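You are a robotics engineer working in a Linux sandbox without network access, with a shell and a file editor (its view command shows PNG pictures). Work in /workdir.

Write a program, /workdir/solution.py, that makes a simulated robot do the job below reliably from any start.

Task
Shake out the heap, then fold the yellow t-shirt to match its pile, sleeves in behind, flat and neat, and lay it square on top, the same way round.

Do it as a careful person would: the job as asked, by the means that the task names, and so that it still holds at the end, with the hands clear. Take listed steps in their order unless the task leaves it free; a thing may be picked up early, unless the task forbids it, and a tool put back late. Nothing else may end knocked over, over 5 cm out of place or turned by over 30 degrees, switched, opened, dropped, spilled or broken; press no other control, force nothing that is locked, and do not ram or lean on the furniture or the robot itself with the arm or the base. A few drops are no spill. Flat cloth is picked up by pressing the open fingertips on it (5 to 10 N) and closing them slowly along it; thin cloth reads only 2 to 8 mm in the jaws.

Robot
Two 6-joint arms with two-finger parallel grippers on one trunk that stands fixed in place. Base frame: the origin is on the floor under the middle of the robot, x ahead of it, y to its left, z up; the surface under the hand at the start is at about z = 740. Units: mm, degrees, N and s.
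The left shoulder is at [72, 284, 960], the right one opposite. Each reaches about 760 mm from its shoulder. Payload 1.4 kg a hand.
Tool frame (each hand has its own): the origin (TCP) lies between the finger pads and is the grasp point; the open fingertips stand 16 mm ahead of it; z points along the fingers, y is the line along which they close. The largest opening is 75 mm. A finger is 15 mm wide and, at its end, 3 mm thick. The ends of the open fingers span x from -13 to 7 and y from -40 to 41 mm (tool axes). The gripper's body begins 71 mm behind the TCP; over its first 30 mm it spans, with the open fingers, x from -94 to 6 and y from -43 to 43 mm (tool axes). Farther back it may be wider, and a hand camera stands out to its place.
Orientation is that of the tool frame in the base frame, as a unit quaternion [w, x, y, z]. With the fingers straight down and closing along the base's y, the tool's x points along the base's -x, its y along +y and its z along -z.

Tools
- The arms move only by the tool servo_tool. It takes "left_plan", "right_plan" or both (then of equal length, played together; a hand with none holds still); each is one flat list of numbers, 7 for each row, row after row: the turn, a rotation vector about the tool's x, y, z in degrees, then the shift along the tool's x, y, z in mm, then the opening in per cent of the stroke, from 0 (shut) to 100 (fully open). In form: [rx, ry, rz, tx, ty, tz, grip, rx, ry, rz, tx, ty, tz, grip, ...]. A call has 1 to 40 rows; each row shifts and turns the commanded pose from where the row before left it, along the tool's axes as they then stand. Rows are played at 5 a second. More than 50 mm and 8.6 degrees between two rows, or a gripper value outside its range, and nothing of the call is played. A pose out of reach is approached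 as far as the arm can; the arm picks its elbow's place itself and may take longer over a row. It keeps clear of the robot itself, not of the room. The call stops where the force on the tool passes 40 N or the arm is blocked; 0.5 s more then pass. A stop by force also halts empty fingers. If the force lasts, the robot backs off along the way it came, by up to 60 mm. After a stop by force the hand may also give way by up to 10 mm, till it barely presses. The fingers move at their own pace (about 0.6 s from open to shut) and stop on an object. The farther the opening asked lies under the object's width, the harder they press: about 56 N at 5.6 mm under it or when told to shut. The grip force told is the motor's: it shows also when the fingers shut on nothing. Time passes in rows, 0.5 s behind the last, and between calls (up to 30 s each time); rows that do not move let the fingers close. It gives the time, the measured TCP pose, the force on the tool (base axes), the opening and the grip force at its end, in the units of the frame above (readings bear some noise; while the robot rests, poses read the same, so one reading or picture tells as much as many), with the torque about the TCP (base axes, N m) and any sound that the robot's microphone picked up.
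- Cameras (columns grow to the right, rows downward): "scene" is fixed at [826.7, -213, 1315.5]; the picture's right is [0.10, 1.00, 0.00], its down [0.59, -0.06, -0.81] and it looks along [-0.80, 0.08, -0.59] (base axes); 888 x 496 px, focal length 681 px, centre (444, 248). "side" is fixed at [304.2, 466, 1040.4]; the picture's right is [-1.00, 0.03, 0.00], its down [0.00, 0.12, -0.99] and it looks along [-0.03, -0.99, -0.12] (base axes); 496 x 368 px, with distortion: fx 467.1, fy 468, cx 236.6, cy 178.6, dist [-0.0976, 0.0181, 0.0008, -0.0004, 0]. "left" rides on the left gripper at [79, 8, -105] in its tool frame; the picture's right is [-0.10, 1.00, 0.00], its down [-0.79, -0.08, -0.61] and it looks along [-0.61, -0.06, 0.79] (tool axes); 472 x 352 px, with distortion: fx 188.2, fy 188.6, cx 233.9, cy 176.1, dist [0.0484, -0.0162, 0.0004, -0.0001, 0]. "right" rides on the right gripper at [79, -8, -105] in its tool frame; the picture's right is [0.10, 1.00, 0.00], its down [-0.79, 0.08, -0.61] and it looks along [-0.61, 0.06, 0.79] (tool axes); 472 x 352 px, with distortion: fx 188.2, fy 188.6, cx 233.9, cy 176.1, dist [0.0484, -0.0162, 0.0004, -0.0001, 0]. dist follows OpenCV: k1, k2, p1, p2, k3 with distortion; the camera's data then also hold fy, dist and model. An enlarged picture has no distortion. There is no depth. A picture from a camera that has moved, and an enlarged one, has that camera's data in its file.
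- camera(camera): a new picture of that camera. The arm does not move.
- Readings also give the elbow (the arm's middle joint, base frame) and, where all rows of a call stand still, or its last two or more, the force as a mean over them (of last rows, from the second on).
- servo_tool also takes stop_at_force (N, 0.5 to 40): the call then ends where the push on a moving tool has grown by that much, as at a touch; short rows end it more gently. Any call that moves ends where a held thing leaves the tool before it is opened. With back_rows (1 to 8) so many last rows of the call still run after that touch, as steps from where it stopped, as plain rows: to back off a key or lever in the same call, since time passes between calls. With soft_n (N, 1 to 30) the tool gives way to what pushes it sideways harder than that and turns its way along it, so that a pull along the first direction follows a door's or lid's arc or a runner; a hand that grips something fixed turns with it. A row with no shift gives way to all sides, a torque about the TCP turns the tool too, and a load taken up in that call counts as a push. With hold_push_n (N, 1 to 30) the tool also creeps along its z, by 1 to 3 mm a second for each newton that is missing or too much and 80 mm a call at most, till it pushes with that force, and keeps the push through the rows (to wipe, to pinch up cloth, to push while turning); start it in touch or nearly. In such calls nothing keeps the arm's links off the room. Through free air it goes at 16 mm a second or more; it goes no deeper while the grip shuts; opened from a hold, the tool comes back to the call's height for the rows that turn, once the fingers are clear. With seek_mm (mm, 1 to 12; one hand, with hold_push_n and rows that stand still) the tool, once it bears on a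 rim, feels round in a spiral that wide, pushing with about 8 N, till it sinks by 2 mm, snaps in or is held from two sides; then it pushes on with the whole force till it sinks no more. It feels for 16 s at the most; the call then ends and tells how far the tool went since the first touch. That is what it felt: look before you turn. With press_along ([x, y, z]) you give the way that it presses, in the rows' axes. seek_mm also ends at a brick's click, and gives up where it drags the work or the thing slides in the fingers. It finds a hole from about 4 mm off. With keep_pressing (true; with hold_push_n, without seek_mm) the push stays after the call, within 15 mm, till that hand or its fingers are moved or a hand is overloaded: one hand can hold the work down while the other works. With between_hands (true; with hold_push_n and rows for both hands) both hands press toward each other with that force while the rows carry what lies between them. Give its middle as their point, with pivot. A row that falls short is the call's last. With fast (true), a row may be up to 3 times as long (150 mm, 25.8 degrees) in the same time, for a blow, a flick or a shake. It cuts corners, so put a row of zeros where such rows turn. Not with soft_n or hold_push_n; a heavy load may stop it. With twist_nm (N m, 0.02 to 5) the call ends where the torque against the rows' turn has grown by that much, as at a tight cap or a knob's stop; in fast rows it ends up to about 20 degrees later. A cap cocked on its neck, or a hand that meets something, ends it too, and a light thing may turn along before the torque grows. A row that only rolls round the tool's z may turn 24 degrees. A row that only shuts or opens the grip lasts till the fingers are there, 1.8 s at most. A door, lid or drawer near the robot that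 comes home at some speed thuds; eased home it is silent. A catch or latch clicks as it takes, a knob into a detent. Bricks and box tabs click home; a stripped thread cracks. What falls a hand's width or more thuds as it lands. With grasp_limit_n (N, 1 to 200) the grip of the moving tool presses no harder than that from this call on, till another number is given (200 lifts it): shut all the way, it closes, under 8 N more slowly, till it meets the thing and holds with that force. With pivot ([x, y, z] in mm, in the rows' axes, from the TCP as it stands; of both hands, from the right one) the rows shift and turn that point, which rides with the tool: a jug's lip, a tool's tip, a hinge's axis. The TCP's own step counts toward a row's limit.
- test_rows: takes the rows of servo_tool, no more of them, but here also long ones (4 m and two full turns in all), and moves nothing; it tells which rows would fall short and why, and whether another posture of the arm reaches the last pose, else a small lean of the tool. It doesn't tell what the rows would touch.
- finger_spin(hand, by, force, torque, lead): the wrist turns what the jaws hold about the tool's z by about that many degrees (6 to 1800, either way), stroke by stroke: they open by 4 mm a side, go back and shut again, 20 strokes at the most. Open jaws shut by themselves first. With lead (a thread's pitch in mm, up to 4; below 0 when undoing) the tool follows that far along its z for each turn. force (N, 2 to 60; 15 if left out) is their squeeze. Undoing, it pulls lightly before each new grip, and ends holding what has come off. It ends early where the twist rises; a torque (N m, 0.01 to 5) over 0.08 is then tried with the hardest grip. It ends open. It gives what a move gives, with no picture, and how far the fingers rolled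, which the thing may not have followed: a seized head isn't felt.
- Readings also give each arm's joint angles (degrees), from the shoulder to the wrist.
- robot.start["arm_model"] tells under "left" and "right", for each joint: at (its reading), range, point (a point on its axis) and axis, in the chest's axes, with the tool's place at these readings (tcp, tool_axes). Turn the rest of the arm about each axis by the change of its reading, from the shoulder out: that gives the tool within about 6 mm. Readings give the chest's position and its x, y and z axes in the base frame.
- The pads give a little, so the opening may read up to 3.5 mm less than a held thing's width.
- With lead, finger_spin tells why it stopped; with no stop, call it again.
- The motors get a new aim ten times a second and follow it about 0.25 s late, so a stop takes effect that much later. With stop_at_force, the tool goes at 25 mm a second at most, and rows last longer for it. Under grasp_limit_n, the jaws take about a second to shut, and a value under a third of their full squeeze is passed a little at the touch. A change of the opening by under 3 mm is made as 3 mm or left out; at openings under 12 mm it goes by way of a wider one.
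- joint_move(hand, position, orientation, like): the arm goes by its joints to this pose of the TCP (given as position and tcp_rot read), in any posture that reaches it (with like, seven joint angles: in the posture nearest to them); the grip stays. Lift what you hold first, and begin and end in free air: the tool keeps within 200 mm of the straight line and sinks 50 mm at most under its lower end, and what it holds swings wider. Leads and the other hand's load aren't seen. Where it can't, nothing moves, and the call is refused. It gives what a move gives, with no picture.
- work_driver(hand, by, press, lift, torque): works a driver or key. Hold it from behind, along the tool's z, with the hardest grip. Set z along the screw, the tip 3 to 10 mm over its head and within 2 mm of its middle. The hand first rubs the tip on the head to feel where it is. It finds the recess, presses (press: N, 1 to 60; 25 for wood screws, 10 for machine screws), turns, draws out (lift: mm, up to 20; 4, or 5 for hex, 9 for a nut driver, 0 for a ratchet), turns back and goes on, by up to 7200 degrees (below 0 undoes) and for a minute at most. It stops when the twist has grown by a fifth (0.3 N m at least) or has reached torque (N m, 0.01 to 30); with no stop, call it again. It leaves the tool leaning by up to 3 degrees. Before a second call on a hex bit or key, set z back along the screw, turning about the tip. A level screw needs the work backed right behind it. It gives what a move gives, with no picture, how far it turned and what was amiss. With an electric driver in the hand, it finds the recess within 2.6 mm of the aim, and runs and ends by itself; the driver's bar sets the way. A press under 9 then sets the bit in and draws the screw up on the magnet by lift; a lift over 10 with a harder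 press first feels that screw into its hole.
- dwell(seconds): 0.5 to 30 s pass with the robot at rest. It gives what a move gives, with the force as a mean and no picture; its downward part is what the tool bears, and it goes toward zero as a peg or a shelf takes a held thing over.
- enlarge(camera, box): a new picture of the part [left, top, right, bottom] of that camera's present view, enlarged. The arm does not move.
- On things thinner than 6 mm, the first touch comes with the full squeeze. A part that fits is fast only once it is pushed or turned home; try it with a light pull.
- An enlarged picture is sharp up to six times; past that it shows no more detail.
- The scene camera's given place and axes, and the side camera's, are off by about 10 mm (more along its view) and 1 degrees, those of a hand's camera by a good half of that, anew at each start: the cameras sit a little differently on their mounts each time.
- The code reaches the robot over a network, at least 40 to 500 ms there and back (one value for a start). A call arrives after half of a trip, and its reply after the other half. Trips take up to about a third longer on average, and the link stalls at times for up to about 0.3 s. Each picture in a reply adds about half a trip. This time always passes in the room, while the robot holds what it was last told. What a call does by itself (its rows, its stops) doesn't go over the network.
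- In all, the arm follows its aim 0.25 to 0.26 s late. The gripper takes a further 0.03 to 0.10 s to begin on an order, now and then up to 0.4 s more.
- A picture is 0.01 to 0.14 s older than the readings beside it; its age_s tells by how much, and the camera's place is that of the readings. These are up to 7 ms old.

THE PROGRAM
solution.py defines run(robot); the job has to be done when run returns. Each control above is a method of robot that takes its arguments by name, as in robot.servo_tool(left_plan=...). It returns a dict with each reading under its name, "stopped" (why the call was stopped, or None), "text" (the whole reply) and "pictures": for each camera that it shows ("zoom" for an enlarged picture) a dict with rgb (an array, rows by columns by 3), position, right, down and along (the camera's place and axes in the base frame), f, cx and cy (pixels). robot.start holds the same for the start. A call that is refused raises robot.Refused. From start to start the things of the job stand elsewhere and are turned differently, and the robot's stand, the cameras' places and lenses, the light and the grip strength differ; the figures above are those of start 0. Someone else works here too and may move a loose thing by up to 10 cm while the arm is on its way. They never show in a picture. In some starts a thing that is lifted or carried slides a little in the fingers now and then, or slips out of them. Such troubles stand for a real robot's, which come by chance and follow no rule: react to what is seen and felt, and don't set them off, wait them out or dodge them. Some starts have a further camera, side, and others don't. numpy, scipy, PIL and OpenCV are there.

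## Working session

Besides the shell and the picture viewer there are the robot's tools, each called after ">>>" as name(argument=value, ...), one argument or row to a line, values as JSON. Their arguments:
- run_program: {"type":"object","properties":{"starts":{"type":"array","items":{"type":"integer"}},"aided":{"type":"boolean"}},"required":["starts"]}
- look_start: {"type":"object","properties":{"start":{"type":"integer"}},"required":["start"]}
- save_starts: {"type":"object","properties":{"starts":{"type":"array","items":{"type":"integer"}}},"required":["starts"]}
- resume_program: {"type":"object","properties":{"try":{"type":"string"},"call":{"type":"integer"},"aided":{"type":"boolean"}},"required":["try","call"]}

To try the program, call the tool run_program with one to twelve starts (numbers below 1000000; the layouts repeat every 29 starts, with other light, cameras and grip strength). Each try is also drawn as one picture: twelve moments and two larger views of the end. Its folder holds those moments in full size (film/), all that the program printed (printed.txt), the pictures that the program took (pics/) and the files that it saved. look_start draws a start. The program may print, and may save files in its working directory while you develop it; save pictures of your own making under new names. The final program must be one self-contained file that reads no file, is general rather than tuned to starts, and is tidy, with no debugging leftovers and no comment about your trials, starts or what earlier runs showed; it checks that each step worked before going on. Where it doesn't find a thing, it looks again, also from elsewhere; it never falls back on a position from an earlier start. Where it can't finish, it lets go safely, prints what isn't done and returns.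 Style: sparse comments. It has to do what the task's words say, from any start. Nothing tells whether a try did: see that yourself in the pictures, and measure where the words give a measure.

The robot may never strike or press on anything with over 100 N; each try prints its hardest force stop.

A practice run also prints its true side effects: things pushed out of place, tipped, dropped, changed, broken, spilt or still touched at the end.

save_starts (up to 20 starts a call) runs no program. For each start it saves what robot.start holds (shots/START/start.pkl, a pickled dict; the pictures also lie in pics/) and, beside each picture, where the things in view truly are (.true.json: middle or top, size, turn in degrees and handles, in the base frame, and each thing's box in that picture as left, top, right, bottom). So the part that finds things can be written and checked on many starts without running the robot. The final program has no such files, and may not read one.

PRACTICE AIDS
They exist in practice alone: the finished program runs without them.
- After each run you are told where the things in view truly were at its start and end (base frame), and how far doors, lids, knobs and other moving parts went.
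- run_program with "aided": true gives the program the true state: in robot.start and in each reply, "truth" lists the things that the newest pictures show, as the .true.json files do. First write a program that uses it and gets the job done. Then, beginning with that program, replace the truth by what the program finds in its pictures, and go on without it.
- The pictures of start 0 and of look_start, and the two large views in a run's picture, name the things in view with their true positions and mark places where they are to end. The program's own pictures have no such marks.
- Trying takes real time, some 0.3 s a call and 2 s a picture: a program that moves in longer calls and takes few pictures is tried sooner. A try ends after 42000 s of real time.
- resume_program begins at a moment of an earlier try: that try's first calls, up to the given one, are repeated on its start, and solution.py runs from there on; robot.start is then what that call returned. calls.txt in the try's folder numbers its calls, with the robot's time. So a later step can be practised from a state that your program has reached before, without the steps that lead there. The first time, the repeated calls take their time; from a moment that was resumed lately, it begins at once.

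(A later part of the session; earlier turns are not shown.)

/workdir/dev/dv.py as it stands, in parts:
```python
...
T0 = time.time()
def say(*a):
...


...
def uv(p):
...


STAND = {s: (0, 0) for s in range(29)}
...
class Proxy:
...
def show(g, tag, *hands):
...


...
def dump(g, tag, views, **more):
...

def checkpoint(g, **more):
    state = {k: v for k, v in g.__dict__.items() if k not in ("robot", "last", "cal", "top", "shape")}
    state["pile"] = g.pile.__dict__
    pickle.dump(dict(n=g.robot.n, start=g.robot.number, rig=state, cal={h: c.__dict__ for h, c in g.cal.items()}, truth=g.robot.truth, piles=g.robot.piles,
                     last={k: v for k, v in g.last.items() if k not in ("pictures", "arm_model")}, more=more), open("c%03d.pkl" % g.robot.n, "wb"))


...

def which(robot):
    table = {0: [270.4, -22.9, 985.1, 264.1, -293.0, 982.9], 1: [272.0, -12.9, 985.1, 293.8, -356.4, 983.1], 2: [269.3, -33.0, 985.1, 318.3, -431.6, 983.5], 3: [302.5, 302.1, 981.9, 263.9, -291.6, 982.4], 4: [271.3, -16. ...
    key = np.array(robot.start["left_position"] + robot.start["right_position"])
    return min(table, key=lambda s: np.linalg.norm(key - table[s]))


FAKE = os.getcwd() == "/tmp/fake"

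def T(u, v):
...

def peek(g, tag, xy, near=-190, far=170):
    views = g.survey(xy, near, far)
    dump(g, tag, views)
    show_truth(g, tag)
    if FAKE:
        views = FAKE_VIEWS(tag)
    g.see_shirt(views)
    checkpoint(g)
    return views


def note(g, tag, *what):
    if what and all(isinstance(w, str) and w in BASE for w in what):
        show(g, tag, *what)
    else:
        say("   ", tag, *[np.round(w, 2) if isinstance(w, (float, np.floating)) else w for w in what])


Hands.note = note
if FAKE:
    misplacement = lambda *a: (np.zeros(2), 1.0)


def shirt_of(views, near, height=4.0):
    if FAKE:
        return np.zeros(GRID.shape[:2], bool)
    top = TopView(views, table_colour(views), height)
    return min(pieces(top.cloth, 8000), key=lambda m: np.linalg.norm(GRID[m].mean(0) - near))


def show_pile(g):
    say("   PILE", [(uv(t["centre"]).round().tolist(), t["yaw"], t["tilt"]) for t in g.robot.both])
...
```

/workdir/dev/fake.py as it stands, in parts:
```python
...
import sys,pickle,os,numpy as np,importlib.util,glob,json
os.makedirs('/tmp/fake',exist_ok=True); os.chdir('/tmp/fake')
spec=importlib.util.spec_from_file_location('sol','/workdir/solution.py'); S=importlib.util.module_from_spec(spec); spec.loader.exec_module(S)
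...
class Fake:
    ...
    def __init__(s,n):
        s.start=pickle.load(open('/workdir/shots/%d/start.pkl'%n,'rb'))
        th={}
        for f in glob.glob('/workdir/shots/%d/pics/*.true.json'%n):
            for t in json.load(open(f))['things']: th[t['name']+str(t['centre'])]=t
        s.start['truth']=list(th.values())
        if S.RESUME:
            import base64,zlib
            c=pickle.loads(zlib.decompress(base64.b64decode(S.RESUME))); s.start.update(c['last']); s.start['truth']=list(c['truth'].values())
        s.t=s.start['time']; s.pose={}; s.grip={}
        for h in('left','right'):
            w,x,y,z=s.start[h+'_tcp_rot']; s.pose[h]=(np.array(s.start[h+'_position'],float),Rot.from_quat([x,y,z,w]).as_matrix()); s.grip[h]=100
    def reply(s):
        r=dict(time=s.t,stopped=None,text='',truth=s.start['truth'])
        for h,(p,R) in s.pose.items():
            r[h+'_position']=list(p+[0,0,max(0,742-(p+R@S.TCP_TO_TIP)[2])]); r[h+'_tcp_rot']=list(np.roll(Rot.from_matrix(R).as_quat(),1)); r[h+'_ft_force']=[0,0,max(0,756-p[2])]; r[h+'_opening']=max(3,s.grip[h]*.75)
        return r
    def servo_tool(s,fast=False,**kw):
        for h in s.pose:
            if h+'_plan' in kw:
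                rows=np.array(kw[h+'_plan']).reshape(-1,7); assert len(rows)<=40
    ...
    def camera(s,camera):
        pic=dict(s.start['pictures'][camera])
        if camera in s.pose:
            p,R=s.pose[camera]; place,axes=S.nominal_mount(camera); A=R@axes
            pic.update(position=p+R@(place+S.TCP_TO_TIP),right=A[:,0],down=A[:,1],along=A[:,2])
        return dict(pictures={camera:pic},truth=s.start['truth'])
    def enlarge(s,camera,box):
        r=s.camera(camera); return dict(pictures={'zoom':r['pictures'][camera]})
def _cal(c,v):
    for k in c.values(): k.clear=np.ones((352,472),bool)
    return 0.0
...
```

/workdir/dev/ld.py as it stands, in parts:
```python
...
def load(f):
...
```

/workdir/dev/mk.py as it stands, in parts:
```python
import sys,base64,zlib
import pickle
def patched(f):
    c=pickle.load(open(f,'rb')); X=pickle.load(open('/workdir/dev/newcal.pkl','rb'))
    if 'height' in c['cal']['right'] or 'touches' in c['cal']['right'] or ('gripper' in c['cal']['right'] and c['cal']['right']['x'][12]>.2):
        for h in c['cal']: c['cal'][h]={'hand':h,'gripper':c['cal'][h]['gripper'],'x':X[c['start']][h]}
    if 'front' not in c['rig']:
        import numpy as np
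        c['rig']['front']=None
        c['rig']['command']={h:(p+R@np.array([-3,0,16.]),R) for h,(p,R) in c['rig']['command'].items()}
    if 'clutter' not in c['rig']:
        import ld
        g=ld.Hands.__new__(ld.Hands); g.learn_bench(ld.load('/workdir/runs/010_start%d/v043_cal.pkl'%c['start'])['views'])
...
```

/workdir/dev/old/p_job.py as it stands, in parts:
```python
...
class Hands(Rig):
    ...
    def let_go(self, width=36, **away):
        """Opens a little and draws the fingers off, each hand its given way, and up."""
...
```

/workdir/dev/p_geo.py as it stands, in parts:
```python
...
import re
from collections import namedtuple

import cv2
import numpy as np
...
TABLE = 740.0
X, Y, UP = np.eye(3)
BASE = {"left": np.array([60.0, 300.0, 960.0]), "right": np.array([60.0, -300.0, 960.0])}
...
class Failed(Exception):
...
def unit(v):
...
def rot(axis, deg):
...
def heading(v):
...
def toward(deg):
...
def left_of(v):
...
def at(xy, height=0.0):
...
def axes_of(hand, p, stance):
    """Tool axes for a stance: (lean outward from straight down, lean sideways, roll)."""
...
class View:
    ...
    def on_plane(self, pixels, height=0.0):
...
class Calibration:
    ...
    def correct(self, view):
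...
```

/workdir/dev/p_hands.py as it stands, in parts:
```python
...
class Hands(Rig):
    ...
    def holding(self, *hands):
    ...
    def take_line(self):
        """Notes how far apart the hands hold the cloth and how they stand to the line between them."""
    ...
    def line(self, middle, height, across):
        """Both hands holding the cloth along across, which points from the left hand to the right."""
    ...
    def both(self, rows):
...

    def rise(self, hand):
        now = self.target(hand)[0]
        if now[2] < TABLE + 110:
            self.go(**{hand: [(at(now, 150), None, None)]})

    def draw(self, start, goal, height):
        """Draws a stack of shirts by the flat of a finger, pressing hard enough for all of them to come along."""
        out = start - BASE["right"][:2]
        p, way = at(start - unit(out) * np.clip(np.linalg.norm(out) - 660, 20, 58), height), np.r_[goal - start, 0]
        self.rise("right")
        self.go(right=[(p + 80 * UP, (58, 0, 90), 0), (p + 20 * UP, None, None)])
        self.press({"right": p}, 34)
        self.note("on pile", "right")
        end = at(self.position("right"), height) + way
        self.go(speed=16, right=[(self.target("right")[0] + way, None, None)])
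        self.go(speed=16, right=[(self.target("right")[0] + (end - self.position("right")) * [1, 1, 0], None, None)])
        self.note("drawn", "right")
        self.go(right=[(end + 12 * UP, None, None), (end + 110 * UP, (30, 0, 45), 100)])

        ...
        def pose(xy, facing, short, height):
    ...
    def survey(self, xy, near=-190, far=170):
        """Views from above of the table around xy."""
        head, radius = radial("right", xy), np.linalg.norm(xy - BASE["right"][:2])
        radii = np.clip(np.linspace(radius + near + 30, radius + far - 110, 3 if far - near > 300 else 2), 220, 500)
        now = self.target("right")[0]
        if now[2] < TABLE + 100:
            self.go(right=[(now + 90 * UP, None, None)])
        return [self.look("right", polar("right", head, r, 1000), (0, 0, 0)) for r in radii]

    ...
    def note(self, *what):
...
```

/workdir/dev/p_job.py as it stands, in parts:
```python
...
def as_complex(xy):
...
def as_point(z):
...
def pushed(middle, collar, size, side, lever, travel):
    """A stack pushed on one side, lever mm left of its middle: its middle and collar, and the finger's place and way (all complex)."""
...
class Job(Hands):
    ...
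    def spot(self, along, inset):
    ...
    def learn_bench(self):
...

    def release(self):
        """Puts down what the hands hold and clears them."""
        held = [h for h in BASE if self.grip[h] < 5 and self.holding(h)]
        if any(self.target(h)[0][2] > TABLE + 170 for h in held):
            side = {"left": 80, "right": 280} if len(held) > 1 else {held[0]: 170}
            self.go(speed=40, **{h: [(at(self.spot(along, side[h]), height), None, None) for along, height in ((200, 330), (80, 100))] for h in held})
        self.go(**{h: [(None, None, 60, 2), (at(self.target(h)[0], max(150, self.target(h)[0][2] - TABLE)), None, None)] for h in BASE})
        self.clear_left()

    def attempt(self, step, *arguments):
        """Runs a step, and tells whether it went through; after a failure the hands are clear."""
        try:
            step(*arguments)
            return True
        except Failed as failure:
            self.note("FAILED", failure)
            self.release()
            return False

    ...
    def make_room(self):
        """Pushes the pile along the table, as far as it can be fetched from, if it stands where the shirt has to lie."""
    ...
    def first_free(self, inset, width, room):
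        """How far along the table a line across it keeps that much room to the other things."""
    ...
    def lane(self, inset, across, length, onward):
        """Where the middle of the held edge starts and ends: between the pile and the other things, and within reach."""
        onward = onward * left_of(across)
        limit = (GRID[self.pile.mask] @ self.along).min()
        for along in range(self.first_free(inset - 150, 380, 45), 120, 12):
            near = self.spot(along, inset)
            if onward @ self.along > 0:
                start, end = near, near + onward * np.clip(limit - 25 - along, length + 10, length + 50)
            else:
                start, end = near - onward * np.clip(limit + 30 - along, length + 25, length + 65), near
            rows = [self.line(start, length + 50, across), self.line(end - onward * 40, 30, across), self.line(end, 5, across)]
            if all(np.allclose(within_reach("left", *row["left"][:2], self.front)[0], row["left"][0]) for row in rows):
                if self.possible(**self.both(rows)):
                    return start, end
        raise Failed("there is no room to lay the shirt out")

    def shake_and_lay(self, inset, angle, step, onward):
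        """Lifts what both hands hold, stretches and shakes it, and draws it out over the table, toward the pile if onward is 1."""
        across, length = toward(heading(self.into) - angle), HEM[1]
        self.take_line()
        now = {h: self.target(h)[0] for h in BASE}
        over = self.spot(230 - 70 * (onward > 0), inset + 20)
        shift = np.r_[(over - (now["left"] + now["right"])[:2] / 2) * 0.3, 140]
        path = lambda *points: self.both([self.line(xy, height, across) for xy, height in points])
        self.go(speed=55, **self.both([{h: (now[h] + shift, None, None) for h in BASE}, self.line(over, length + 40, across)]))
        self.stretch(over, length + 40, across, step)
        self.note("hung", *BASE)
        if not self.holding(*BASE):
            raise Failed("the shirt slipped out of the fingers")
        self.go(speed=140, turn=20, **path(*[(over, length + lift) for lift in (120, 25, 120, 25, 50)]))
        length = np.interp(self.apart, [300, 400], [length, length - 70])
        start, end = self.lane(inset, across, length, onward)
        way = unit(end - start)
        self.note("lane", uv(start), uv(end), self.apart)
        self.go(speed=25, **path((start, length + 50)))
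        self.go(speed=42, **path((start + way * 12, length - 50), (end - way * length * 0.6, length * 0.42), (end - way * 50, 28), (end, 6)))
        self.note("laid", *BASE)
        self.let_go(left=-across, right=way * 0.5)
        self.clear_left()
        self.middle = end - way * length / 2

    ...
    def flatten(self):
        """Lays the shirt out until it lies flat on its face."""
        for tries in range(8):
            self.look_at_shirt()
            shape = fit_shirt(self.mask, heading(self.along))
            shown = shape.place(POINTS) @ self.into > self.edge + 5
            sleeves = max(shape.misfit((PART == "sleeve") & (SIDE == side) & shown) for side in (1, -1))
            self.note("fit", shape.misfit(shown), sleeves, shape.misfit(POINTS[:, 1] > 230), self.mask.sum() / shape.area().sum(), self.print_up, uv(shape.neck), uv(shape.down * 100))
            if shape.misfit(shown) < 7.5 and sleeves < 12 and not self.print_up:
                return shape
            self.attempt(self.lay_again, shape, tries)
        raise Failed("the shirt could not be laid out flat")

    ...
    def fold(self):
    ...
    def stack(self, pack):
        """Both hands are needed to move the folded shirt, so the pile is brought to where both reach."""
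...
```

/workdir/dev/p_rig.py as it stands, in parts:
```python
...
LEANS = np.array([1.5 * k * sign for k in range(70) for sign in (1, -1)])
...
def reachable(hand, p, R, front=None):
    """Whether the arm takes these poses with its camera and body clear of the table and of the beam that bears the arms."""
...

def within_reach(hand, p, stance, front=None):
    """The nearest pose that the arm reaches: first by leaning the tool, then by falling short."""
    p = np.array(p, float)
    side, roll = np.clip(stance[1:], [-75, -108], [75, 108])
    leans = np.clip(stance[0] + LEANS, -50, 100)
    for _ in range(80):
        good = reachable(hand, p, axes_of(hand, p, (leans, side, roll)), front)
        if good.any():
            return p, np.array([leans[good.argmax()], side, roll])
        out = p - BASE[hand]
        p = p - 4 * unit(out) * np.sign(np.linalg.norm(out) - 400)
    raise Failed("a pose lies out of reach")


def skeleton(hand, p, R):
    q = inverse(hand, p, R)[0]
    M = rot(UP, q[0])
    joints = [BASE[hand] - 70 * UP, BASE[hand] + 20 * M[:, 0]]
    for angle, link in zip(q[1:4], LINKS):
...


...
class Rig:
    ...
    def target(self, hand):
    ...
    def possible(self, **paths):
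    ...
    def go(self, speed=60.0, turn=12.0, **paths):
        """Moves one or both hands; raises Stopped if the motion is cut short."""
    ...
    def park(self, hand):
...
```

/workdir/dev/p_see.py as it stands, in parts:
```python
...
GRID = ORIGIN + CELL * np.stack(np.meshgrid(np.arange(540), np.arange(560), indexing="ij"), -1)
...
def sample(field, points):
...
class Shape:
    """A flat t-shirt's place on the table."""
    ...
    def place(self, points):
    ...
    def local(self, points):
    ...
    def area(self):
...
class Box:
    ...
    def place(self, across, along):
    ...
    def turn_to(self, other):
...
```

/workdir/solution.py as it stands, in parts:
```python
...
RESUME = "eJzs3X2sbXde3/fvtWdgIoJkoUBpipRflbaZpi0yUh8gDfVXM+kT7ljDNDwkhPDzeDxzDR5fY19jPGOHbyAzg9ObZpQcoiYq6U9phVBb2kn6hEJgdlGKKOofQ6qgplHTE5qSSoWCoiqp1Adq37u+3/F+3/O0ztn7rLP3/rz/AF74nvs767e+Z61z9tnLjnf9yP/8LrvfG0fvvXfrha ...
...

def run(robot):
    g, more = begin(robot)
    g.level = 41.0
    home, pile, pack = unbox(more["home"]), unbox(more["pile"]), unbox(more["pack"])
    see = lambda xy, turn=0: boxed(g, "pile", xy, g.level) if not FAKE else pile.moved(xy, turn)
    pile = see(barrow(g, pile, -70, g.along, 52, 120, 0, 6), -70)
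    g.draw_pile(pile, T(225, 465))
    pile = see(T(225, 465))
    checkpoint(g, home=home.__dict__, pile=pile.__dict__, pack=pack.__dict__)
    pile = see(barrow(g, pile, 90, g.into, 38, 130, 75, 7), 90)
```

```bash
cd /workdir/dev; cp dv.py old/dv_7.py; python3 - <<'EOF'
s=open('dv.py').read()
a=s.index('def checkpoint'); b=s.index('def which')
s=s[:a]+'''def packed(v):
    return ("@" + type(v).__name__, v.__dict__) if isinstance(v, (Box, Shape)) else v


def unpacked(v):
    if isinstance(v, tuple) and v and isinstance(v[0], str) and v[0].startswith("@"):
        o = object.__new__(globals()[v[0][1:]])
        o.__dict__.update(v[1])
        return o
    return v


def checkpoint(g, **more):
    state = {k: packed(v) for k, v in g.__dict__.items() if k not in ("robot", "last", "cal")}
    data = dict(n=g.robot.n, start=g.robot.number, rig=state, cal={h: c.__dict__ for h, c in g.cal.items()}, truth=g.robot.truth, piles=g.robot.piles,
                last={k: v for k, v in g.last.items() if k not in ("pictures", "arm_model")}, more={k: packed(v) for k, v in more.items()})
    if not FAKE:
        open("c%03d.pkl" % g.robot.n, "wb").write(zlib.compress(pickle.dumps(data)))


def begin(robot):
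    if RESUME is None:
        p = Proxy(robot)
        p.number = which(robot)
        return Job(p), {}
    c = pickle.loads(zlib.decompress(base64.b64decode(RESUME)))
    p = Proxy(robot, c["n"])
    p.number = c["start"]
    p.truth = {**c["truth"], **p.truth}
    p.piles = p.piles or c["piles"]
    p.start = c["last"]
    g = Job(p)
    g.__dict__.update({k: unpacked(v) for k, v in c["rig"].items()})
    for h in g.cal:
        g.cal[h].__dict__.update(c["cal"][h])
    return g, {k: unpacked(v) for k, v in c["more"].items()}


'''+s[b:s.index('def peek')]+'''def note(g, tag, *what):
    if tag == "views":
        if not FAKE:
            dump(g, what[0], what[1])
        t = g.robot.shirt or {}
        say("==", what[0], "#%d t=%.0f real %.0f" % (g.robot.n, g.robot.t, time.time() - T0), "top", t.get("top_z"), "open", t.get("lies_open"),
            *[(*uv(t["centre"][:2]).round().astype(int).tolist(), round((-45 - t["yaw"]) % 360)) for t in g.robot.both if what[0] == "find"])
    elif tag == "checkpoint":
        checkpoint(g)
    elif tag == "box":
        b = what[0]
        say("    box", uv(b.middle), "theta %.0f" % ((45 - heading(b.collar)) % 360), b.size, "fill %.2f" % b.fill)
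    elif what and all(isinstance(w, str) and w in BASE for w in what):
        show(g, tag, *what)
    else:
        say("   ", tag, *[np.round(w, 2) if isinstance(w, (float, np.floating)) else np.array(w) if isinstance(w, list) else w for w in what])


Hands.note = note
'''
s=s.replace('FAKE = os.getcwd() == "/tmp/fake"','FAKE = os.getcwd().startswith("/tmp/fake")')
open('dv.py','w').write(s)
open('mk.py','w').write('''import sys,base64
# mk.py experiment.py [checkpoint.pkl]
parts=[open('/workdir/dev/'+f).read() for f in ('p_geo.py','p_rig.py','p_see.py','p_hands.py','p_job.py','dv.py')]
res='RESUME = None\\n' if len(sys.argv)<3 or sys.argv[2]=='-' else 'RESUME = "%s"\\n'%base64.b64encode(open(sys.argv[2],'rb').read()).decode()
extra=''.join(a+'\\n' for a in sys.argv[3:])
open('/workdir/solution.py','w').write(''.join(parts)+'\\n'+res+extra+open('/workdir/dev/'+sys.argv[1]).read())
compile(open('/workdir/solution.py').read(),'s','exec')
''')
open('e60.py','w').write('''

def run(robot):
    g, _ = begin(robot)
    try:
        g.learn_bench()
        g.make_room()
        g.stack(g.fold())
    except Failed as failure:
        say("GAVE UP", failure)
        g.release()
    say("END", g.robot.t, "home", uv(g.home.middle), "pile", uv(g.pile.middle), g.home.turn_to(g.pile))
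''')
s=open('fake.py').read()
s=s.replace("os.makedirs('/tmp/fake',exist_ok=True); os.chdir('/tmp/fake')","D='/tmp/fake'+sys.argv[1]; os.makedirs(D,exist_ok=True); os.chdir(D)")
a=s.index("        if S.RESUME:"); b=s.index("        s.t=s.start")
s=s[:a]+s[b:]
s=s.replace("s.grip[h]=100\n","s.grip[h]=100\n        W.setup(n,s.start['truth'])\n")
s=s.replace("max(0,742-(p+R@S.TCP_TO_TIP)[2])","max(0,W.floor(p+R@S.TCP_TO_TIP)-(p+R@S.TCP_TO_TIP)[2])")
s=s.replace("r[h+'_opening']=max(3,s.grip[h]*.75)\n","""r[h+'_opening']=max(3,s.grip[h]*.75)
        if W.limit:
            a,b=[np.array(r[h+'_position'])+s.pose[h][1]@S.TCP_TO_TIP for h in S.BASE]; over=max(0,np.linalg.norm(b-a)-W.limit)/2*S.unit(b-a)
            r['left_position']=list(r['left_position']+over); r['right_position']=list(r['right_position']-over)
""")
s=s.replace("along=A[:,2])\n","along=A[:,2]); pic['rgb']=W.render(pic,camera)\n")
s=s[:s.index("def _cal")]+'''
class World:
    limit=0
    def setup(w,n,truth):
        w.du,w.dv=S.STAND[n]; w.A=n in (0,6,7,9,10,11,14,15,16,18,19,21,22,23,25,26,27)
        t=max([t for t in truth if 'folded' in t['name']] or [pickle.load(open('/workdir/dev/piles.pkl','rb'))[n]],key=lambda t:t['centre'][2])
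        w.pile=S.Shape(t['centre'][:2],S.toward(t['yaw']+90))
        w.state='heap'; w.shape=S.Shape(S.T(112+w.du,455+w.dv),(1,0)); w.cut=[230,230]; w.up=False
    def floor(w,p):
        return 772 if (abs(w.pile.local(p[:2]))<(62,78)).all() else 742
    def render(w,pic,hand):
        v=S.View(pic,hand); h,wd=352,472
        px=np.mgrid[0:h:2,0:wd:2][::-1].reshape(2,-1).T+.5
        P=v.on_plane(px,0); u,vv=(P[:,0]+P[:,1])/2**.5-w.du,(P[:,0]-P[:,1])/2**.5-w.dv
        im=np.tile([170,130,100],(len(P),1)); im[vv>870]=200
        im[(vv>350)&(vv<870)&(u<610)&(u>-450)]=(105,138,123)
        im[(np.hypot(u+190,vv-470)<35)|((u<-170)&(vv>530)&(vv<830))]=(170,130,100)
        Y=(200,190,130)
        def flower(x,y):
            im[np.hypot(x,y)<19]=(210,70,50); im[np.hypot(abs(x)-36,y-10)<13]=(110,105,170)
        x,y=w.shape.local(v.on_plane(px,4)).T
        if w.state=='heap': im[np.hypot(x,y)<85]=Y
        elif w.state=='pack':
            im[(abs(x)<90)&(y>0)&(y<195)]=Y; flower(x,y-80)
        elif w.state in('flat','flop'):
            m=S.sample(w.shape.area(),v.on_plane(px,4))>.5
            m&=(x<w.cut[0])&(-x<w.cut[1])
            if w.state=='flop': m&=y>110
            im[m]=Y
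            if w.up: flower(x,y-135)
        for z in (0,20,41):
            x,y=w.pile.local(v.on_plane(px,z)).T; im[(abs(x)<80)&(abs(y)<95)]=Y
        flower(x,15-y)
        return S.cv2.resize(im.reshape(h//2,wd//2,3).astype(np.uint8),(wd,h))
W=World()
def after(name,f,before=None):
    old=getattr(S.Job,name)
    def new(g,*a,**k):
        if before: before(g,*a)
        r=old(g,*a,**k); f(g,r,*a); return r
    setattr(S.Job,name,new)
def lane(g,r,*a): W.lane=r
def laid(g,r,*a):
    start,end=W.lane; way=S.unit(end-start); W.limit=0
    if W.state=='heap': W.state,W.up,W.shape='flop',W.A,S.Shape(end+way*110,-way)
    else: W.state,W.up,W.shape='flat',False,S.Shape(end-way*378,way)
def hold(g,*a): W.limit=420 if W.state=='heap' else 262
def cut(g,r,shape,sign,*a): W.cut[int(sign*shape.across@W.shape.across<0)]=90
def slid(g,r,start,goal,turn,*a):
    k=1.08 if a else 1; R=S.rot(S.UP,turn/k**1.5)[:2,:2]
    W.shape=S.Shape(start+(goal-start)/k+R@(W.shape.neck-start),R@W.shape.down)
def halved(g,r,*a): W.state,W.shape='pack',S.Shape(W.shape.place((0,390)),-W.shape.down)
def drawn(g,r,start,goal,*a): W.pile=S.Shape(W.pile.neck+goal-start,W.pile.down)
def onto(g,r,*a): W.state='gone'
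def shunted(g,r,points):
    z,c,_,_=S.pushed(S.as_complex(W.pile.neck),S.as_complex(W.pile.down),(160,190),*W.push); W.pile=S.Shape(S.as_point(z),S.as_point(c))
oldbest=S.best_push
def best(pile,*a):
    W.push=oldbest(pile,*a); return W.push
S.best_push=best
for n,f in dict(lane=lane,fold_edge=cut,slide=slid,fold_in_half=halved,draw=drawn,draw_onto=onto,shunt=shunted).items(): after(n,f)
after('shake_and_lay',laid,hold)
def _cal(c,v):
    for k in c.values(): k.clear=np.ones((352,472),bool); k.colour=np.log(np.array([109/142,142/127.]))
    for w in v: c[w.hand].correct(w)
    return 0.0
S.calibrate=_cal
f=Fake(int(sys.argv[1])); S.run(f)
L=open('log.txt').read().split('\\n')
print('start',sys.argv[1],[l.strip() for l in L if 'FAILED' in l or 'GAVE' in l or 'END' in l], 'pushes',sum(' push ' in l for l in L),'slides',sum('slid ' in l for l in L))
'''
open('fake.py','w').write(s)
EOF
ls ../shots | tr '\n' ' '; python3 mk.py e60.py && time python3 fake.py 3 2>&1 | tail -8; cut -c1-130 /tmp/fake3/log.txt | grep -v "^pressed\|^closed\|aim\|stretch" | tail -70
```

```text
0 1 10 11 12 13 14 15 16 17 18 19 2 20 21 22 23 24 25 26 27 28 3 4 5 6 7 8 9     self.go(speed=40, **{h: [(at(self.spot(along, side[h]), height), None, None) for along, height in ((200, 330), (80, 100))] for h in held})
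    ~~~~~~~^^^^^^^^^^^^^^^^^^^^^^^^^^^^^^^^^^^^^^^^^^^^^^^^^^^^^^^^^^^^^^^^^^^^^^^^^^^^^^^^^^^^^^^^^^^^^^^^^^^^^^^^^^^^^^^^^^^^^^^^^^^^^^^^^^^
  File "/workdir/solution.py", line 414, in go
    rows, poses = self.rows(paths, speed, turn)
                  ~~~~~~~~~^^^^^^^^^^^^^^^^^^^^
  File "/workdir/solution.py", line 392, in rows
    raise Stopped("the arms would come too close")
sol.Stopped: the arms would come too close
== cal #43 t=39 real 1 top 852.0 open 0.21
== find #51 t=45 real 2 top 852.0 open 0.21
    box [510. 547.] theta 87 [177. 197.] fill 0.99
    level 40.0
== shirt #57 t=49 real 3 top 852.0 open 0.21
    fit 16.77 20.0 20.0 0.19 False [180. 525.] [-94. -35.]
pinched  #64 t=56.2 l uv [149. 402. 755.] err [-0.  0. -0.] F [0. 0. 0.] open 3 st [24. -0. -0.]
pinched  #64 t=56.2 r uv [ 70. 496. 752.] err [-0. -0. -0.] F [0. 0. 0.] open 3 st [ 0.  0. -2.]
hung     #72 t=64.2 l uv [ 241.  328. 1164.] err [-1. 26.  0.] F [0. 0. 0.] open 3 st [ 46.  -0. -28.]
hung     #72 t=64.2 r uv [ 219.  753. 1170.] err [  1. -26.  -0.] F [0. 0. 0.] open 3 st [ 72.  -0. -48.]
    FAILED a pose lies out of reach
== shirt #82 t=76 real 3 top 852.0 open 0.21
    fit 16.8 19.41 20.0 0.19 False [ 41. 385.] [95. 32.]
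pinched  #88 t=82.6 l uv [ 50. 400. 756.] err [-0.  0. -0.] F [0. 0. 0.] open 3 st [29. -0.  0.]
pinched  #88 t=82.6 r uv [156. 494. 754.] err [-0. -0. -0.] F [0. 0. 0.] open 3 st [  4.  15. -74.]
hung     #95 t=89.8 l uv [ 241.  333. 1170.] err [-1. 11.  0.] F [0. 0. 0.] open 3 st [49.  0. 20.]
hung     #95 t=89.8 r uv [ 219.  753. 1170.] err [  1. -11.  -0.] F [0. 0. 0.] open 3 st [ 70.  -0. -40.]
    FAILED a pose lies out of reach
== shirt #105 t=102 real 4 top 852.0 open 0.21
    fit 16.81 20.0 20.0 0.19 False [ 42. 526.] [ 94. -33.]
pinched  #112 t=109.0 l uv [ 99. 381. 755.] err [ 0.  0. -0.] F [0. 0. 0.] open 3 st [23. -0.  0.]
pinched  #112 t=109.0 r uv [106. 513. 756.] err [-0. -0. -0.] F [0. 0. 0.] open 3 st [ 14.  29. -63.]
hung     #120 t=117.0 l uv [ 241.  327. 1163.] err [-2. 31.  0.] F [0. 0. 0.] open 3 st [46.  0. 20.]
hung     #120 t=117.0 r uv [ 219.  753. 1170.] err [  2. -31.  -0.] F [0. 0. 0.] open 3 st [ 69.  -0. -71.]
    FAILED a pose lies out of reach
GAVE UP the arms would come too close
real	0m4.549s
user	0m4.185s
sys	0m0.587s
```

```bash
cd /workdir/dev; python3 - <<'EOF'
s=open('p_job.py').read()
s=s.replace('''            if all(np.allclose(within_reach("left", *row["left"][:2], self.front)[0], row["left"][0]) for row in rows):
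                if self.possible(**self.both(rows)):
                    return start, end
''','''            if all(lean_for("left", *row["left"][:2], self.front) is not None for row in rows) and self.possible(**self.both(rows)):
                return start, end
''')
a=s.index('    def release'); b=s.index('    def attempt')
s=s[:a]+'''    def release(self):
        """Puts down what the hands hold and clears them."""
        held = [h for h in BASE if self.grip[h] < 5 and self.holding(h)]
        if any(self.target(h)[0][2] > TABLE + 170 for h in held):
            self.take_line()
            rows = [self.line(self.spot(along, 180), height, self.into) for along, height in ((210, 330), (70, 100))]
            with suppress(Failed):
                self.go(speed=40, **self.both(rows))
        self.go(**{h: [(None, None, 60, 2)] for h in BASE})
        for clear in (lambda: self.rise(*BASE), self.clear_left, lambda: self.park("right"), self.clear_left):
            with suppress(Failed):
                clear()

'''+s[b:]
open('p_job.py','w').write(s)
s=open('p_hands.py').read()
a=s.index('    def rise'); b=s.index('    def draw(')
s=s[:a]+'''    def rise(self, *hands):
        low = [h for h in hands if self.target(h)[0][2] < TABLE + 110]
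        if low:
            self.go(**{h: [(at(self.target(h)[0], 150), None, None)] for h in low})

'''+s[b:]
s=s.replace('''        now = self.target("right")[0]
        if now[2] < TABLE + 100:
            self.go(right=[(now + 90 * UP, None, None)])
''','''        self.rise("right")
''')
open('p_hands.py','w').write(s)
s=open('p_geo.py').read().replace("from collections import namedtuple\n","from collections import namedtuple\nfrom contextlib import suppress\n"); open('p_geo.py','w').write(s)
s=open('p_rig.py').read()
a=s.index('def within_reach'); b=s.index('def skeleton')
s=s[:a]+'''def lean_for(hand, p, stance, front):
    """The stance, leaning as nearly as it does, in which the arm reaches p; None if there is none."""
    side, roll = np.clip(stance[1:], [-75, -108], [75, 108])
    leans = np.clip(stance[0] + LEANS, -50, 100)
    good = reachable(hand, p, axes_of(hand, p, (leans, side, roll)), front)
    return np.array([leans[good.argmax()], side, roll]) if good.any() else None


def within_reach(hand, p, stance, front):
    """The nearest pose that the arm reaches: first by leaning the tool, then by falling short."""
    p = np.array(p, float)
    for _ in range(80):
        found = lean_for(hand, p, stance, front)
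        if found is not None:
            return p, found
        out = p - BASE[hand]
        p = p - 4 * unit(out) * np.sign(np.linalg.norm(out) - 400)
    raise Failed("a pose lies out of reach")


'''+s[b:]
open('p_rig.py','w').write(s)
EOF
python3 mk.py e60.py && time python3 fake.py 3 2>&1 | tail -8; cut -c1-130 /tmp/fake3/log.txt | grep -v "^pressed\|^closed\|aim\|stretch\|^==" | tail -70
```

```text
start 3 ['FAILED a pose lies out of reach', 'FAILED a pose lies out of reach', 'FAILED a pose lies out of reach', 'FAILED a pose lies out of reach', 'FAILED a pose lies out of reach', 'FAILED a pose lies out of reach', 'FAILED a pose lies out of reach', 'FAILED a pose lies out of reach', 'GAVE UP the shirt could not be laid out flat', 'END 306.0000000000004 home [510. 547.] pile [510. 547.] 0.0'] pushes 0 slides 0
hung     #72 t=64.2 r uv [ 219.  753. 1170.] err [  1. -26.  -0.] F [0. 0. 0.] open 3 st [ 72.  -0. -48.]
    lane [332. 543.] [-52. 523.] 427.35
laid     #76 t=71.2 l uv [-41. 313. 746.] err [-0.  3. -0.] F [0. 0. 0.] open 3 st [ 27. -25. -30.]
laid     #76 t=71.2 r uv [-63. 733. 746.] err [ 0. -3.  0.] F [0. 0. 0.] open 3 st [  0.   0. -72.]
    FAILED a pose lies out of reach
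    fit 16.8 19.41 20.0 0.19 False [ 41. 385.] [95. 32.]
pinched  #93 t=88.0 l uv [ 50. 400. 756.] err [-0.  0. -0.] F [0. 0. 0.] open 3 st [29. -0. -0.]
pinched  #93 t=88.0 r uv [156. 494. 754.] err [-0. -0. -0.] F [0. 0. 0.] open 3 st [  4.  15. -74.]
hung     #100 t=95.2 l uv [ 241.  333. 1170.] err [-1. 11.  0.] F [0. 0. 0.] open 3 st [49.  0. 20.]
hung     #100 t=95.2 r uv [ 219.  753. 1170.] err [  1. -11.  -0.] F [0. 0. 0.] open 3 st [ 70.  -0. -40.]
    lane [320. 543.] [-64. 523.] 422.73
laid     #104 t=102.2 l uv [-53. 313. 746.] err [-0.  1. -0.] F [0. 0. 0.] open 3 st [ 21. -25.  20.]
laid     #104 t=102.2 r uv [-75. 732. 746.] err [ 0. -1.  0.] F [0. 0. 0.] open 3 st [  0.   0. -66.]
    FAILED a pose lies out of reach
    fit 16.81 20.0 20.0 0.19 False [ 42. 526.] [ 94. -33.]
pinched  #122 t=119.8 l uv [ 99. 381. 755.] err [-0.  0. -0.] F [0. 0. 0.] open 3 st [23. -0.  0.]
pinched  #122 t=119.8 r uv [106. 513. 756.] err [-0. -0. -0.] F [0. 0. 0.] open 3 st [ 14.  29. -63.]
hung     #130 t=127.8 l uv [ 241.  327. 1163.] err [-2. 31.  0.] F [0. 0. 0.] open 3 st [46.  0. 20.]
hung     #130 t=127.8 r uv [ 219.  753. 1170.] err [  2. -31.  -0.] F [0. 0. 0.] open 3 st [ 69.  -0. -71.]
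    lane [320. 543.] [-64. 523.] 428.78
laid     #134 t=134.8 l uv [-53. 313. 746.] err [-0.  4. -0.] F [0. 0. 0.] open 3 st [ 30. -25. -11.]
laid     #134 t=134.8 r uv [-75. 733. 746.] err [ 0. -4.  0.] F [0. 0. 0.] open 3 st [  0.   0. -96.]
    FAILED a pose lies out of reach
    fit 16.87 20.0 20.0 0.19 False [ 37. 521.] [ 97. -26.]
pinched  #152 t=152.8 l uv [151. 401. 755.] err [ 0.  0. -0.] F [0. 0. 0.] open 3 st [24.  0. -0.]
pinched  #152 t=152.8 r uv [ 70. 496. 752.] err [ 0. -0. -0.] F [0. 0. 0.] open 3 st [ 0.  0. -2.]
hung     #160 t=160.8 l uv [ 241.  328. 1164.] err [-1. 27.  0.] F [0. 0. 0.] open 3 st [ 46.  -0. -28.]
hung     #160 t=160.8 r uv [ 219.  753. 1170.] err [  1. -27.  -0.] F [0. 0. 0.] open 3 st [ 72.  -0. -48.]
    lane [332. 543.] [-52. 523.] 427.25
laid     #164 t=167.8 l uv [-41. 313. 746.] err [-0.  3. -0.] F [0. 0. 0.] open 3 st [ 27. -25. -30.]
laid     #164 t=167.8 r uv [-63. 733. 746.] err [ 0. -3.  0.] F [0. 0. 0.] open 3 st [  0.   0. -72.]
    FAILED a pose lies out of reach
    fit 16.79 20.0 20.0 0.19 False [ 42. 526.] [ 94. -33.]
pinched  #181 t=184.6 l uv [ 50. 400. 756.] err [ 0.  0. -0.] F [0. 0. 0.] open 3 st [29.  0.  0.]
pinched  #181 t=184.6 r uv [156. 494. 754.] err [ 0. -0. -0.] F [0. 0. 0.] open 3 st [  4.  15. -74.]
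hung     #188 t=191.8 l uv [ 241.  333. 1170.] err [-1. 11.  0.] F [0. 0. 0.] open 3 st [49.  0. 20.]
hung     #188 t=191.8 r uv [ 219.  753. 1170.] err [  1. -11.  -0.] F [0. 0. 0.] open 3 st [ 70.  -0. -39.]
    lane [320. 543.] [-64. 523.] 422.73
laid     #192 t=198.8 l uv [-53. 313. 746.] err [-0.  1. -0.] F [0. 0. 0.] open 3 st [ 21. -25.  20.]
laid     #192 t=198.8 r uv [-75. 732. 746.] err [ 0. -1.  0.] F [0. 0. 0.] open 3 st [  0.   0. -66.]
    FAILED a pose lies out of reach
    fit 16.87 20.0 20.0 0.19 False [ 37. 521.] [ 97. -26.]
pinched  #210 t=216.4 l uv [ 99. 381. 755.] err [ 0. -0. -0.] F [0. 0. 0.] open 3 st [23.  0.  0.]
pinched  #210 t=216.4 r uv [106. 513. 756.] err [ 0. -0.  0.] F [0. 0. 0.] open 3 st [ 14.  29. -63.]
hung     #218 t=224.4 l uv [ 241.  327. 1163.] err [-2. 31.  0.] F [0. 0. 0.] open 3 st [46.  0. 20.]
hung     #218 t=224.4 r uv [ 219.  753. 1170.] err [  2. -31.  -0.] F [0. 0. 0.] open 3 st [ 69.  -0. -71.]
    lane [320. 543.] [-64. 523.] 428.78
laid     #222 t=231.4 l uv [-53. 313. 746.] err [-0.  4. -0.] F [0. 0. 0.] open 3 st [ 30. -25. -11.]
laid     #222 t=231.4 r uv [-75. 733. 746.] err [ 0. -4.  0.] F [0. 0. 0.] open 3 st [  0.   0. -96.]
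    FAILED a pose lies out of reach
    fit 16.79 20.0 20.0 0.19 False [ 42. 526.] [ 94. -33.]
pinched  #240 t=249.4 l uv [151. 402. 755.] err [ 0.  0. -0.] F [0. 0. 0.] open 3 st [24.  0.  0.]
pinched  #240 t=249.4 r uv [ 70. 496. 752.] err [-0. -0. -0.] F [0. 0. 0.] open 3 st [ 0.  0. -2.]
hung     #248 t=257.4 l uv [ 241.  328. 1164.] err [-1. 27.  0.] F [0. 0. 0.] open 3 st [ 46.  -0. -28.]
hung     #248 t=257.4 r uv [ 219.  753. 1170.] err [  1. -27.  -0.] F [0. 0. 0.] open 3 st [ 72.  -0. -48.]
    lane [332. 543.] [-52. 523.] 427.25
laid     #252 t=264.4 l uv [-41. 313. 746.] err [-0.  3. -0.] F [0. 0. 0.] open 3 st [ 27. -25. -30.]
laid     #252 t=264.4 r uv [-63. 733. 746.] err [ 0. -3.  0.] F [0. 0. 0.] open 3 st [  0.   0. -72.]
    FAILED a pose lies out of reach
    fit 16.8 19.41 20.0 0.19 False [ 41. 386.] [95. 31.]
pinched  #269 t=281.2 l uv [ 50. 400. 756.] err [0. 0. 0.] F [0. 0. 0.] open 3 st [29.  0. -0.]
pinched  #269 t=281.2 r uv [155. 496. 754.] err [-0. -0.  0.] F [0. 0. 0.] open 3 st [  4.  15. -74.]
hung     #276 t=288.4 l uv [ 241.  333. 1170.] err [-1. 11.  0.] F [0. 0. 0.] open 3 st [49.  0. 20.]
hung     #276 t=288.4 r uv [ 219.  753. 1170.] err [  1. -11.  -0.] F [0. 0. 0.] open 3 st [ 70.  -0. -40.]
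    lane [320. 543.] [-64. 523.] 422.73
laid     #280 t=295.4 l uv [-53. 313. 746.] err [-0.  1. -0.] F [0. 0. 0.] open 3 st [ 21. -25.  20.]
laid     #280 t=295.4 r uv [-75. 732. 746.] err [ 0. -1.  0.] F [0. 0. 0.] open 3 st [  0.   0. -66.]
    FAILED a pose lies out of reach
GAVE UP the shirt could not be laid out flat
END 306.0000000000004 home [510. 547.] pile [510. 547.] 0.0
real	0m7.400s
user	0m7.115s
sys	0m0.600s
```

```bash
cd /workdir/dev; python3 - <<'EOF'
s=open('p_job.py').read()
s=s.replace("start, end = self.lane(inset, across, length, onward)","start, end = self.lane(max(inset, self.apart / 2 - 15), across, length, onward)")
s=s.replace("self.line(end, 5, across)]","self.line(end, 5, across), self.line(end - 20 * across, 70, across)]")
s=s.replace("self.let_go(left=-across, right=way * 0.5)","self.let_go(left=-across * 0.5, right=way * 0.5)")
open('p_job.py','w').write(s)
EOF
cat > all.sh <<'EOF'
#!/bin/bash
cd /workdir/dev; for s in ${@:-$(seq 0 28)}; do echo $s; done | xargs -P2 -I{} sh -c 'python3 fake.py {} 2>&1 | tail -2 | cut -c1-230'
EOF
chmod +x all.sh; python3 mk.py e60.py && time ./all.sh 3 0 5 21
```

```text
start 3 ['END 288.5999999999999 home [510. 547.] pile [507. 550.] -0.6902809143066406'] pushes 4 slides 2
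start 0 ['END 309.39999999999986 home [472. 642.] pile [470. 644.] 4.117511749267578'] pushes 3 slides 4
start 5 ['FAILED there is no room to lay the shirt out', 'FAILED there is no room to lay the shirt out', 'FAILED there is no room to lay the shirt out', 'FAILED there is no room to lay the shirt out', 'FAILED there is no room to l
start 21 ['END 325.99999999999966 home [338. 660.] pile [334. 657.] 1.2308769226074219'] pushes 5 slides 4
real	0m18.618s
user	0m31.916s
sys	0m1.960s
```

```bash
cd /workdir/dev; time ./all.sh 1 2 4 6 7 8 9 10 11 12 13 14 15 16 17 18 19 20 22 23 24 25 26 27 28 | sed 's/\(\.[0-9]\)[0-9]*/\1/g'; grep -h "lane\|push\|side\|box" /tmp/fake21/log.txt | cut -c1-110
```

```text
start 2 ['END 286.4 home [376. 621.] pile [362. 622.] -1.1'] pushes 4 slides 2
start 1 ['END 286.3 home [485. 622.] pile [481. 618.] 0.0'] pushes 4 slides 2
start 6 ['END 312.9 home [415. 669.] pile [419. 666.] 0.0'] pushes 4 slides 4
start 4 ['END 312.4 home [481. 589.] pile [479. 584.] 4.0'] pushes 6 slides 2
start 7 ['END 306.1 home [476. 634.] pile [470. 627.] 3.4'] pushes 3 slides 4
start 8 ['END 286.7 home [511. 533.] pile [513. 524.] 2.5'] pushes 4 slides 2
start 9 ['END 304.9 home [475. 639.] pile [466. 638.] -0.3'] pushes 3 slides 4
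                                                          ~~~~~~~~~~~~~~~~~~~~~~~~~~~~~~~~~~~~~~~~~~~~~~~~^^^
KeyError: 11
start 10 ['END 325.5 home [395. 594.] pile [388. 593.] 2.0'] pushes 5 slides 4
start 13 ['END 274.5 home [447. 635.] pile [448. 630.] -4.2'] pushes 3 slides 2
                                                          ~~~~~~~~~~~~~~~~~~~~~~~~~~~~~~~~~~~~~~~~~~~~~~~~^^^
KeyError: 14
start 12 ['END 299.5 home [454. 510.] pile [452. 506.] -2.7'] pushes 5 slides 2
                                                          ~~~~~~~~~~~~~~~~~~~~~~~~~~~~~~~~~~~~~~~~~~~~~~~~^^^
KeyError: 15
                                                          ~~~~~~~~~~~~~~~~~~~~~~~~~~~~~~~~~~~~~~~~~~~~~~~~^^^
KeyError: 16
                                                          ~~~~~~~~~~~~~~~~~~~~~~~~~~~~~~~~~~~~~~~~~~~~~~~~^^^
KeyError: 17
                                                          ~~~~~~~~~~~~~~~~~~~~~~~~~~~~~~~~~~~~~~~~~~~~~~~~^^^
KeyError: 18
                                                          ~~~~~~~~~~~~~~~~~~~~~~~~~~~~~~~~~~~~~~~~~~~~~~~~^^^
KeyError: 20
                                                          ~~~~~~~~~~~~~~~~~~~~~~~~~~~~~~~~~~~~~~~~~~~~~~~~^^^
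KeyError: 22
                                                          ~~~~~~~~~~~~~~~~~~~~~~~~~~~~~~~~~~~~~~~~~~~~~~~~^^^
KeyError: 23
                                                          ~~~~~~~~~~~~~~~~~~~~~~~~~~~~~~~~~~~~~~~~~~~~~~~~^^^
KeyError: 24
                                                          ~~~~~~~~~~~~~~~~~~~~~~~~~~~~~~~~~~~~~~~~~~~~~~~~^^^
KeyError: 25
                                                          ~~~~~~~~~~~~~~~~~~~~~~~~~~~~~~~~~~~~~~~~~~~~~~~~^^^
KeyError: 26
start 19 ['END 326.9 home [378. 697.] pile [378. 687.] -1.1'] pushes 5 slides 4
start 27 ['END 325.1 home [445. 577.] pile [444. 573.] 1.2'] pushes 5 slides 4
start 28 ['END 286.4 home [487. 515.] pile [483. 517.] 1.2'] pushes 4 slides 2
    box [338. 660.] theta 92 [169. 196.] fill 1.00
    push [ 1  0 75] [413. 662.] 91.97
pushed   #54 t=51.4 r uv [335. 660. 770.] err [-0. -0. 21.] F [0. 0. 0.] open 3 st [53.  5. 90.]
    box [413. 663.] theta 93 [174. 197.] fill 0.99
    lane [269. 621.] [-116.  602.] 428.11
    lane [-32. 602.] [367. 567.] 270.63
    side -1.0 1871 51 -390.98 -45.62 [227. 143. 134.]
    side -1.0 0 0 -391.61 -44.2 [91. 90. 89.]
    side 1.0 1309 405 66.6 -413.15 [185. 140. 141.]
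    side 1.0 1818 412 -27.17 -392.16 [227. 142. 142.]
    side 1.0 0 0 -27.17 -392.16 [91. 90. 90.]
    box [206. 632.] theta 158 [178. 380.] fill 0.85
    box [ 87. 627.] theta 79 [179. 381.] fill 1.00
    box [ 95. 631.] theta 0 [178. 382.] fill 1.00
    box [ 91. 511.] theta 0 [180. 382.] fill 1.00
    box [ -6. 507.] theta 180 [171. 185.] fill 1.01
    box [413. 663.] theta 93 [174. 197.] fill 0.99
    box [279. 507.] theta 92 [166. 193.] fill 1.00
    push [ 0 54 30] [270. 535.] 107.68
pushed   #228 t=247.2 r uv [349. 465. 749.] err [-0.  0. -0.] F [0. 0. 0.] open 3 st [ 43. -20. -90.]
    box [270. 535.] theta 108 [167. 191.] fill 1.00
    push [  1  54 135] [331. 647.] 178.4
pushed   #236 t=261.4 r uv [382. 568. 749.] err [-0.  0.  0.] F [0. 0. 0.] open 3 st [ 51.  -8. -90.]
    box [331. 646.] theta 178 [165. 197.] fill 1.00
    box [235. 507.] theta 178 [164. 195.] fill 1.00
    box [ -6. 507.] theta 180 [171. 185.] fill 1.01
    box [231. 505.] theta 178 [158. 187.] fill 1.00
    push [  1 -45 165] [339. 615.] 106.48
pushed   #271 t=309.4 r uv [252. 636. 749.] err [-0. -0.  0.] F [0. 0. 0.] open 3 st [ 44.   8. -90.]
    box [336. 613.] theta 106 [159. 186.] fill 1.00
    push [  0 -36  45] [334. 657.] 90.64
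pushed   #279 t=320.8 r uv [299. 566. 771.] err [-0.  0. 22.] F [0. 0. 0.] open 3 st [ 44. -17. -90.]
    box [334. 657.] theta 91 [159. 187.] fill 1.00
real	1m8.586s
user	2m0.219s
sys	0m8.015s
```

```bash
cd /workdir/dev; grep -v "^pressed\|^closed\|aim\|stretch\|^==" /tmp/fake5/log.txt | cut -c1-120 | head -24
```

```text
    box [455. 605.] theta 90 [175. 197.] fill 0.98
    level 42.0
    fit 16.97 19.56 20.0 0.19 False [128. 480.] [-92.  38.]
pinched  #63 t=55.2 l uv [100. 500. 758.] err [-0.  0.  0.] F [0. 0. 0.] open 3 st [48.  0. -0.]
pinched  #63 t=55.2 r uv [ 21. 595. 752.] err [-0. -0.  0.] F [0. 0. 0.] open 3 st [  0.   0. -17.]
hung     #71 t=63.2 l uv [ 240.  422. 1160.] err [-1. 26.  0.] F [0. 0. 0.] open 3 st [ 60.  -0. -25.]
hung     #71 t=63.2 r uv [ 217.  853. 1170.] err [  1. -26.  -0.] F [0. 0. 0.] open 3 st [ 92.  -0. -52.]
    lane [243. 674.] [-142.  653.] 433.23
laid     #75 t=70.0 l uv [-130.  442.  746.] err [-0.  7. -0.] F [0. 0. 6.] open 3 st [ 70. -25. -30.]
laid     #75 t=70.0 r uv [-153.  863.  746.] err [ 0. -7.  0.] F [0. 0. 0.] open 3 st [ 21.  -0. -82.]
    fit 7.69 11.11 0.79 0.72 False [-252.  645.] [100.   6.]
pinched  #90 t=85.8 l uv [130. 517. 761.] err [-0.  0.  0.] F [0. 0. 0.] open 3 st [58. -6. -7.]
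pinched  #90 t=85.8 r uv [109. 786. 759.] err [-0. -0. -0.] F [0. 0. 0.] open 3 st [ 32. -23.  24.]
hung     #92 t=89.0 l uv [ 256.  506. 1168.] err [-3. 14. -0.] F [0. 0. 0.] open 3 st [76.  0. 15.]
hung     #92 t=89.0 r uv [ 201.  766. 1170.] err [  3. -14.   0.] F [0. 0. 0.] open 3 st [69.  0. 46.]
    FAILED there is no room to lay the shirt out
    fit 7.77 11.35 0.87 0.72 False [-251.  644.] [100.   6.]
pinched  #111 t=109.2 l uv [123. 519. 761.] err [-0.  4. -0.] F [0. 0. 0.] open 3 st [ 60.   1. -11.]
pinched  #111 t=109.2 r uv [109. 781. 759.] err [ 0. -4.  0.] F [0. 0. 0.] open 3 st [ 32. -23.  24.]
hung     #113 t=112.4 l uv [ 256.  509. 1170.] err [-2. 10. -0.] F [0. 0. 0.] open 3 st [78.  0.  9.]
hung     #113 t=112.4 r uv [ 201.  766. 1170.] err [  2. -10.   0.] F [0. 0. 0.] open 3 st [69.  0. 47.]
    FAILED there is no room to lay the shirt out
    fit 7.77 11.38 0.85 0.72 False [-251.  644.] [100.   6.]
pinched  #132 t=132.6 l uv [124. 519. 761.] err [-0.  4. -0.] F [0. 0. 0.] open 3 st [ 60.   1. -11.]
```

```bash
cd /workdir/dev; python3 - <<'EOF'
s=open('p_job.py').read()
a=s.index('    def lane('); b=s.index('    def shake_and_lay')
s=s[:a]+'''    def lane(self, inset, angle, length, onward):
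        """Where the middle of the held edge starts and ends: between the pile and the other things, and within reach."""
        limit, first = (GRID[self.pile.mask] @ self.along).min(), self.first_free(inset - 150, 380, 45)
        for along, share in itertools.product(range(first, 120, 15), (1, 0.6, 0.2)):
            across, near = toward(heading(self.into) - angle * share), self.spot(along, inset)
            far = near + left_of(across) * np.clip(limit - along - 28 * onward, length + 18, length + 58 - 7 * onward)
            start, end = (near, far)[::onward]
            rows = [self.line(start, length + 50, across), self.line(end, 5, across), self.line(end - 20 * across, 70, across)]
            if all(lean_for("left", *row["left"][:2], self.front) is not None for row in rows) and self.possible(**self.both(rows)):
                return start, end, across
        raise Failed("there is no room to lay the shirt out")

'''+s[b:]
s=s.replace("start, end = self.lane(max(inset, self.apart / 2 - 15), across, length, onward)","start, end, across = self.lane(max(inset, self.apart / 2 - 15), angle, length, onward)")
s=s.replace("sleeves < 12 and not self.print_up","sleeves < 12 and self.mask.sum() > 0.88 * shape.area().sum() and not self.print_up")
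open('p_job.py','w').write(s)
s=open('fake.py').read().replace("start,end=W.lane;","start,end,_=W.lane;").replace("or [pickle.load(open('/workdir/dev/piles.pkl','rb'))[n]]","or [pickle.load(open('/workdir/dev/piles.pkl','rb')).get(n) or dict(centre=[*S.T(470,600),770],yaw=-135)]")
open('fake.py','w').write(s)
EOF
python3 mk.py e60.py && ./all.sh 5 0 3 2 6 21 16 26| sed 's/\(\.[0-9]\)[0-9]*/\1/g'; grep -h "lane" /tmp/fake{5,0,3,2,6,21}/log.txt
```

```text
                 ~~~~~~~~~~~^^^^^^^^^^
TypeError: slice indices must be integers or None or have an __index__ method
                 ~~~~~~~~~~~^^^^^^^^^^
TypeError: slice indices must be integers or None or have an __index__ method
                 ~~~~~~~~~~~^^^^^^^^^^
TypeError: slice indices must be integers or None or have an __index__ method
                 ~~~~~~~~~~~^^^^^^^^^^
TypeError: slice indices must be integers or None or have an __index__ method
                 ~~~~~~~~~~~^^^^^^^^^^
TypeError: slice indices must be integers or None or have an __index__ method
                 ~~~~~~~~~~~^^^^^^^^^^
TypeError: slice indices must be integers or None or have an __index__ method
                 ~~~~~~~~~~~^^^^^^^^^^
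TypeError: slice indices must be integers or None or have an __index__ method
                 ~~~~~~~~~~~^^^^^^^^^^
TypeError: slice indices must be integers or None or have an __index__ method
    lane [243. 674.] [-142.  653.] 433.23
    lane [329. 572.] [-55. 551.] 427.35
    lane [329. 572.] [-55. 551.] 427.35
    lane [274. 621.] [-110.  601.] 427.4
    lane [284. 623.] [-100.  603.] 431.16
    lane [275. 621.] [-110.  602.] 428.11
```

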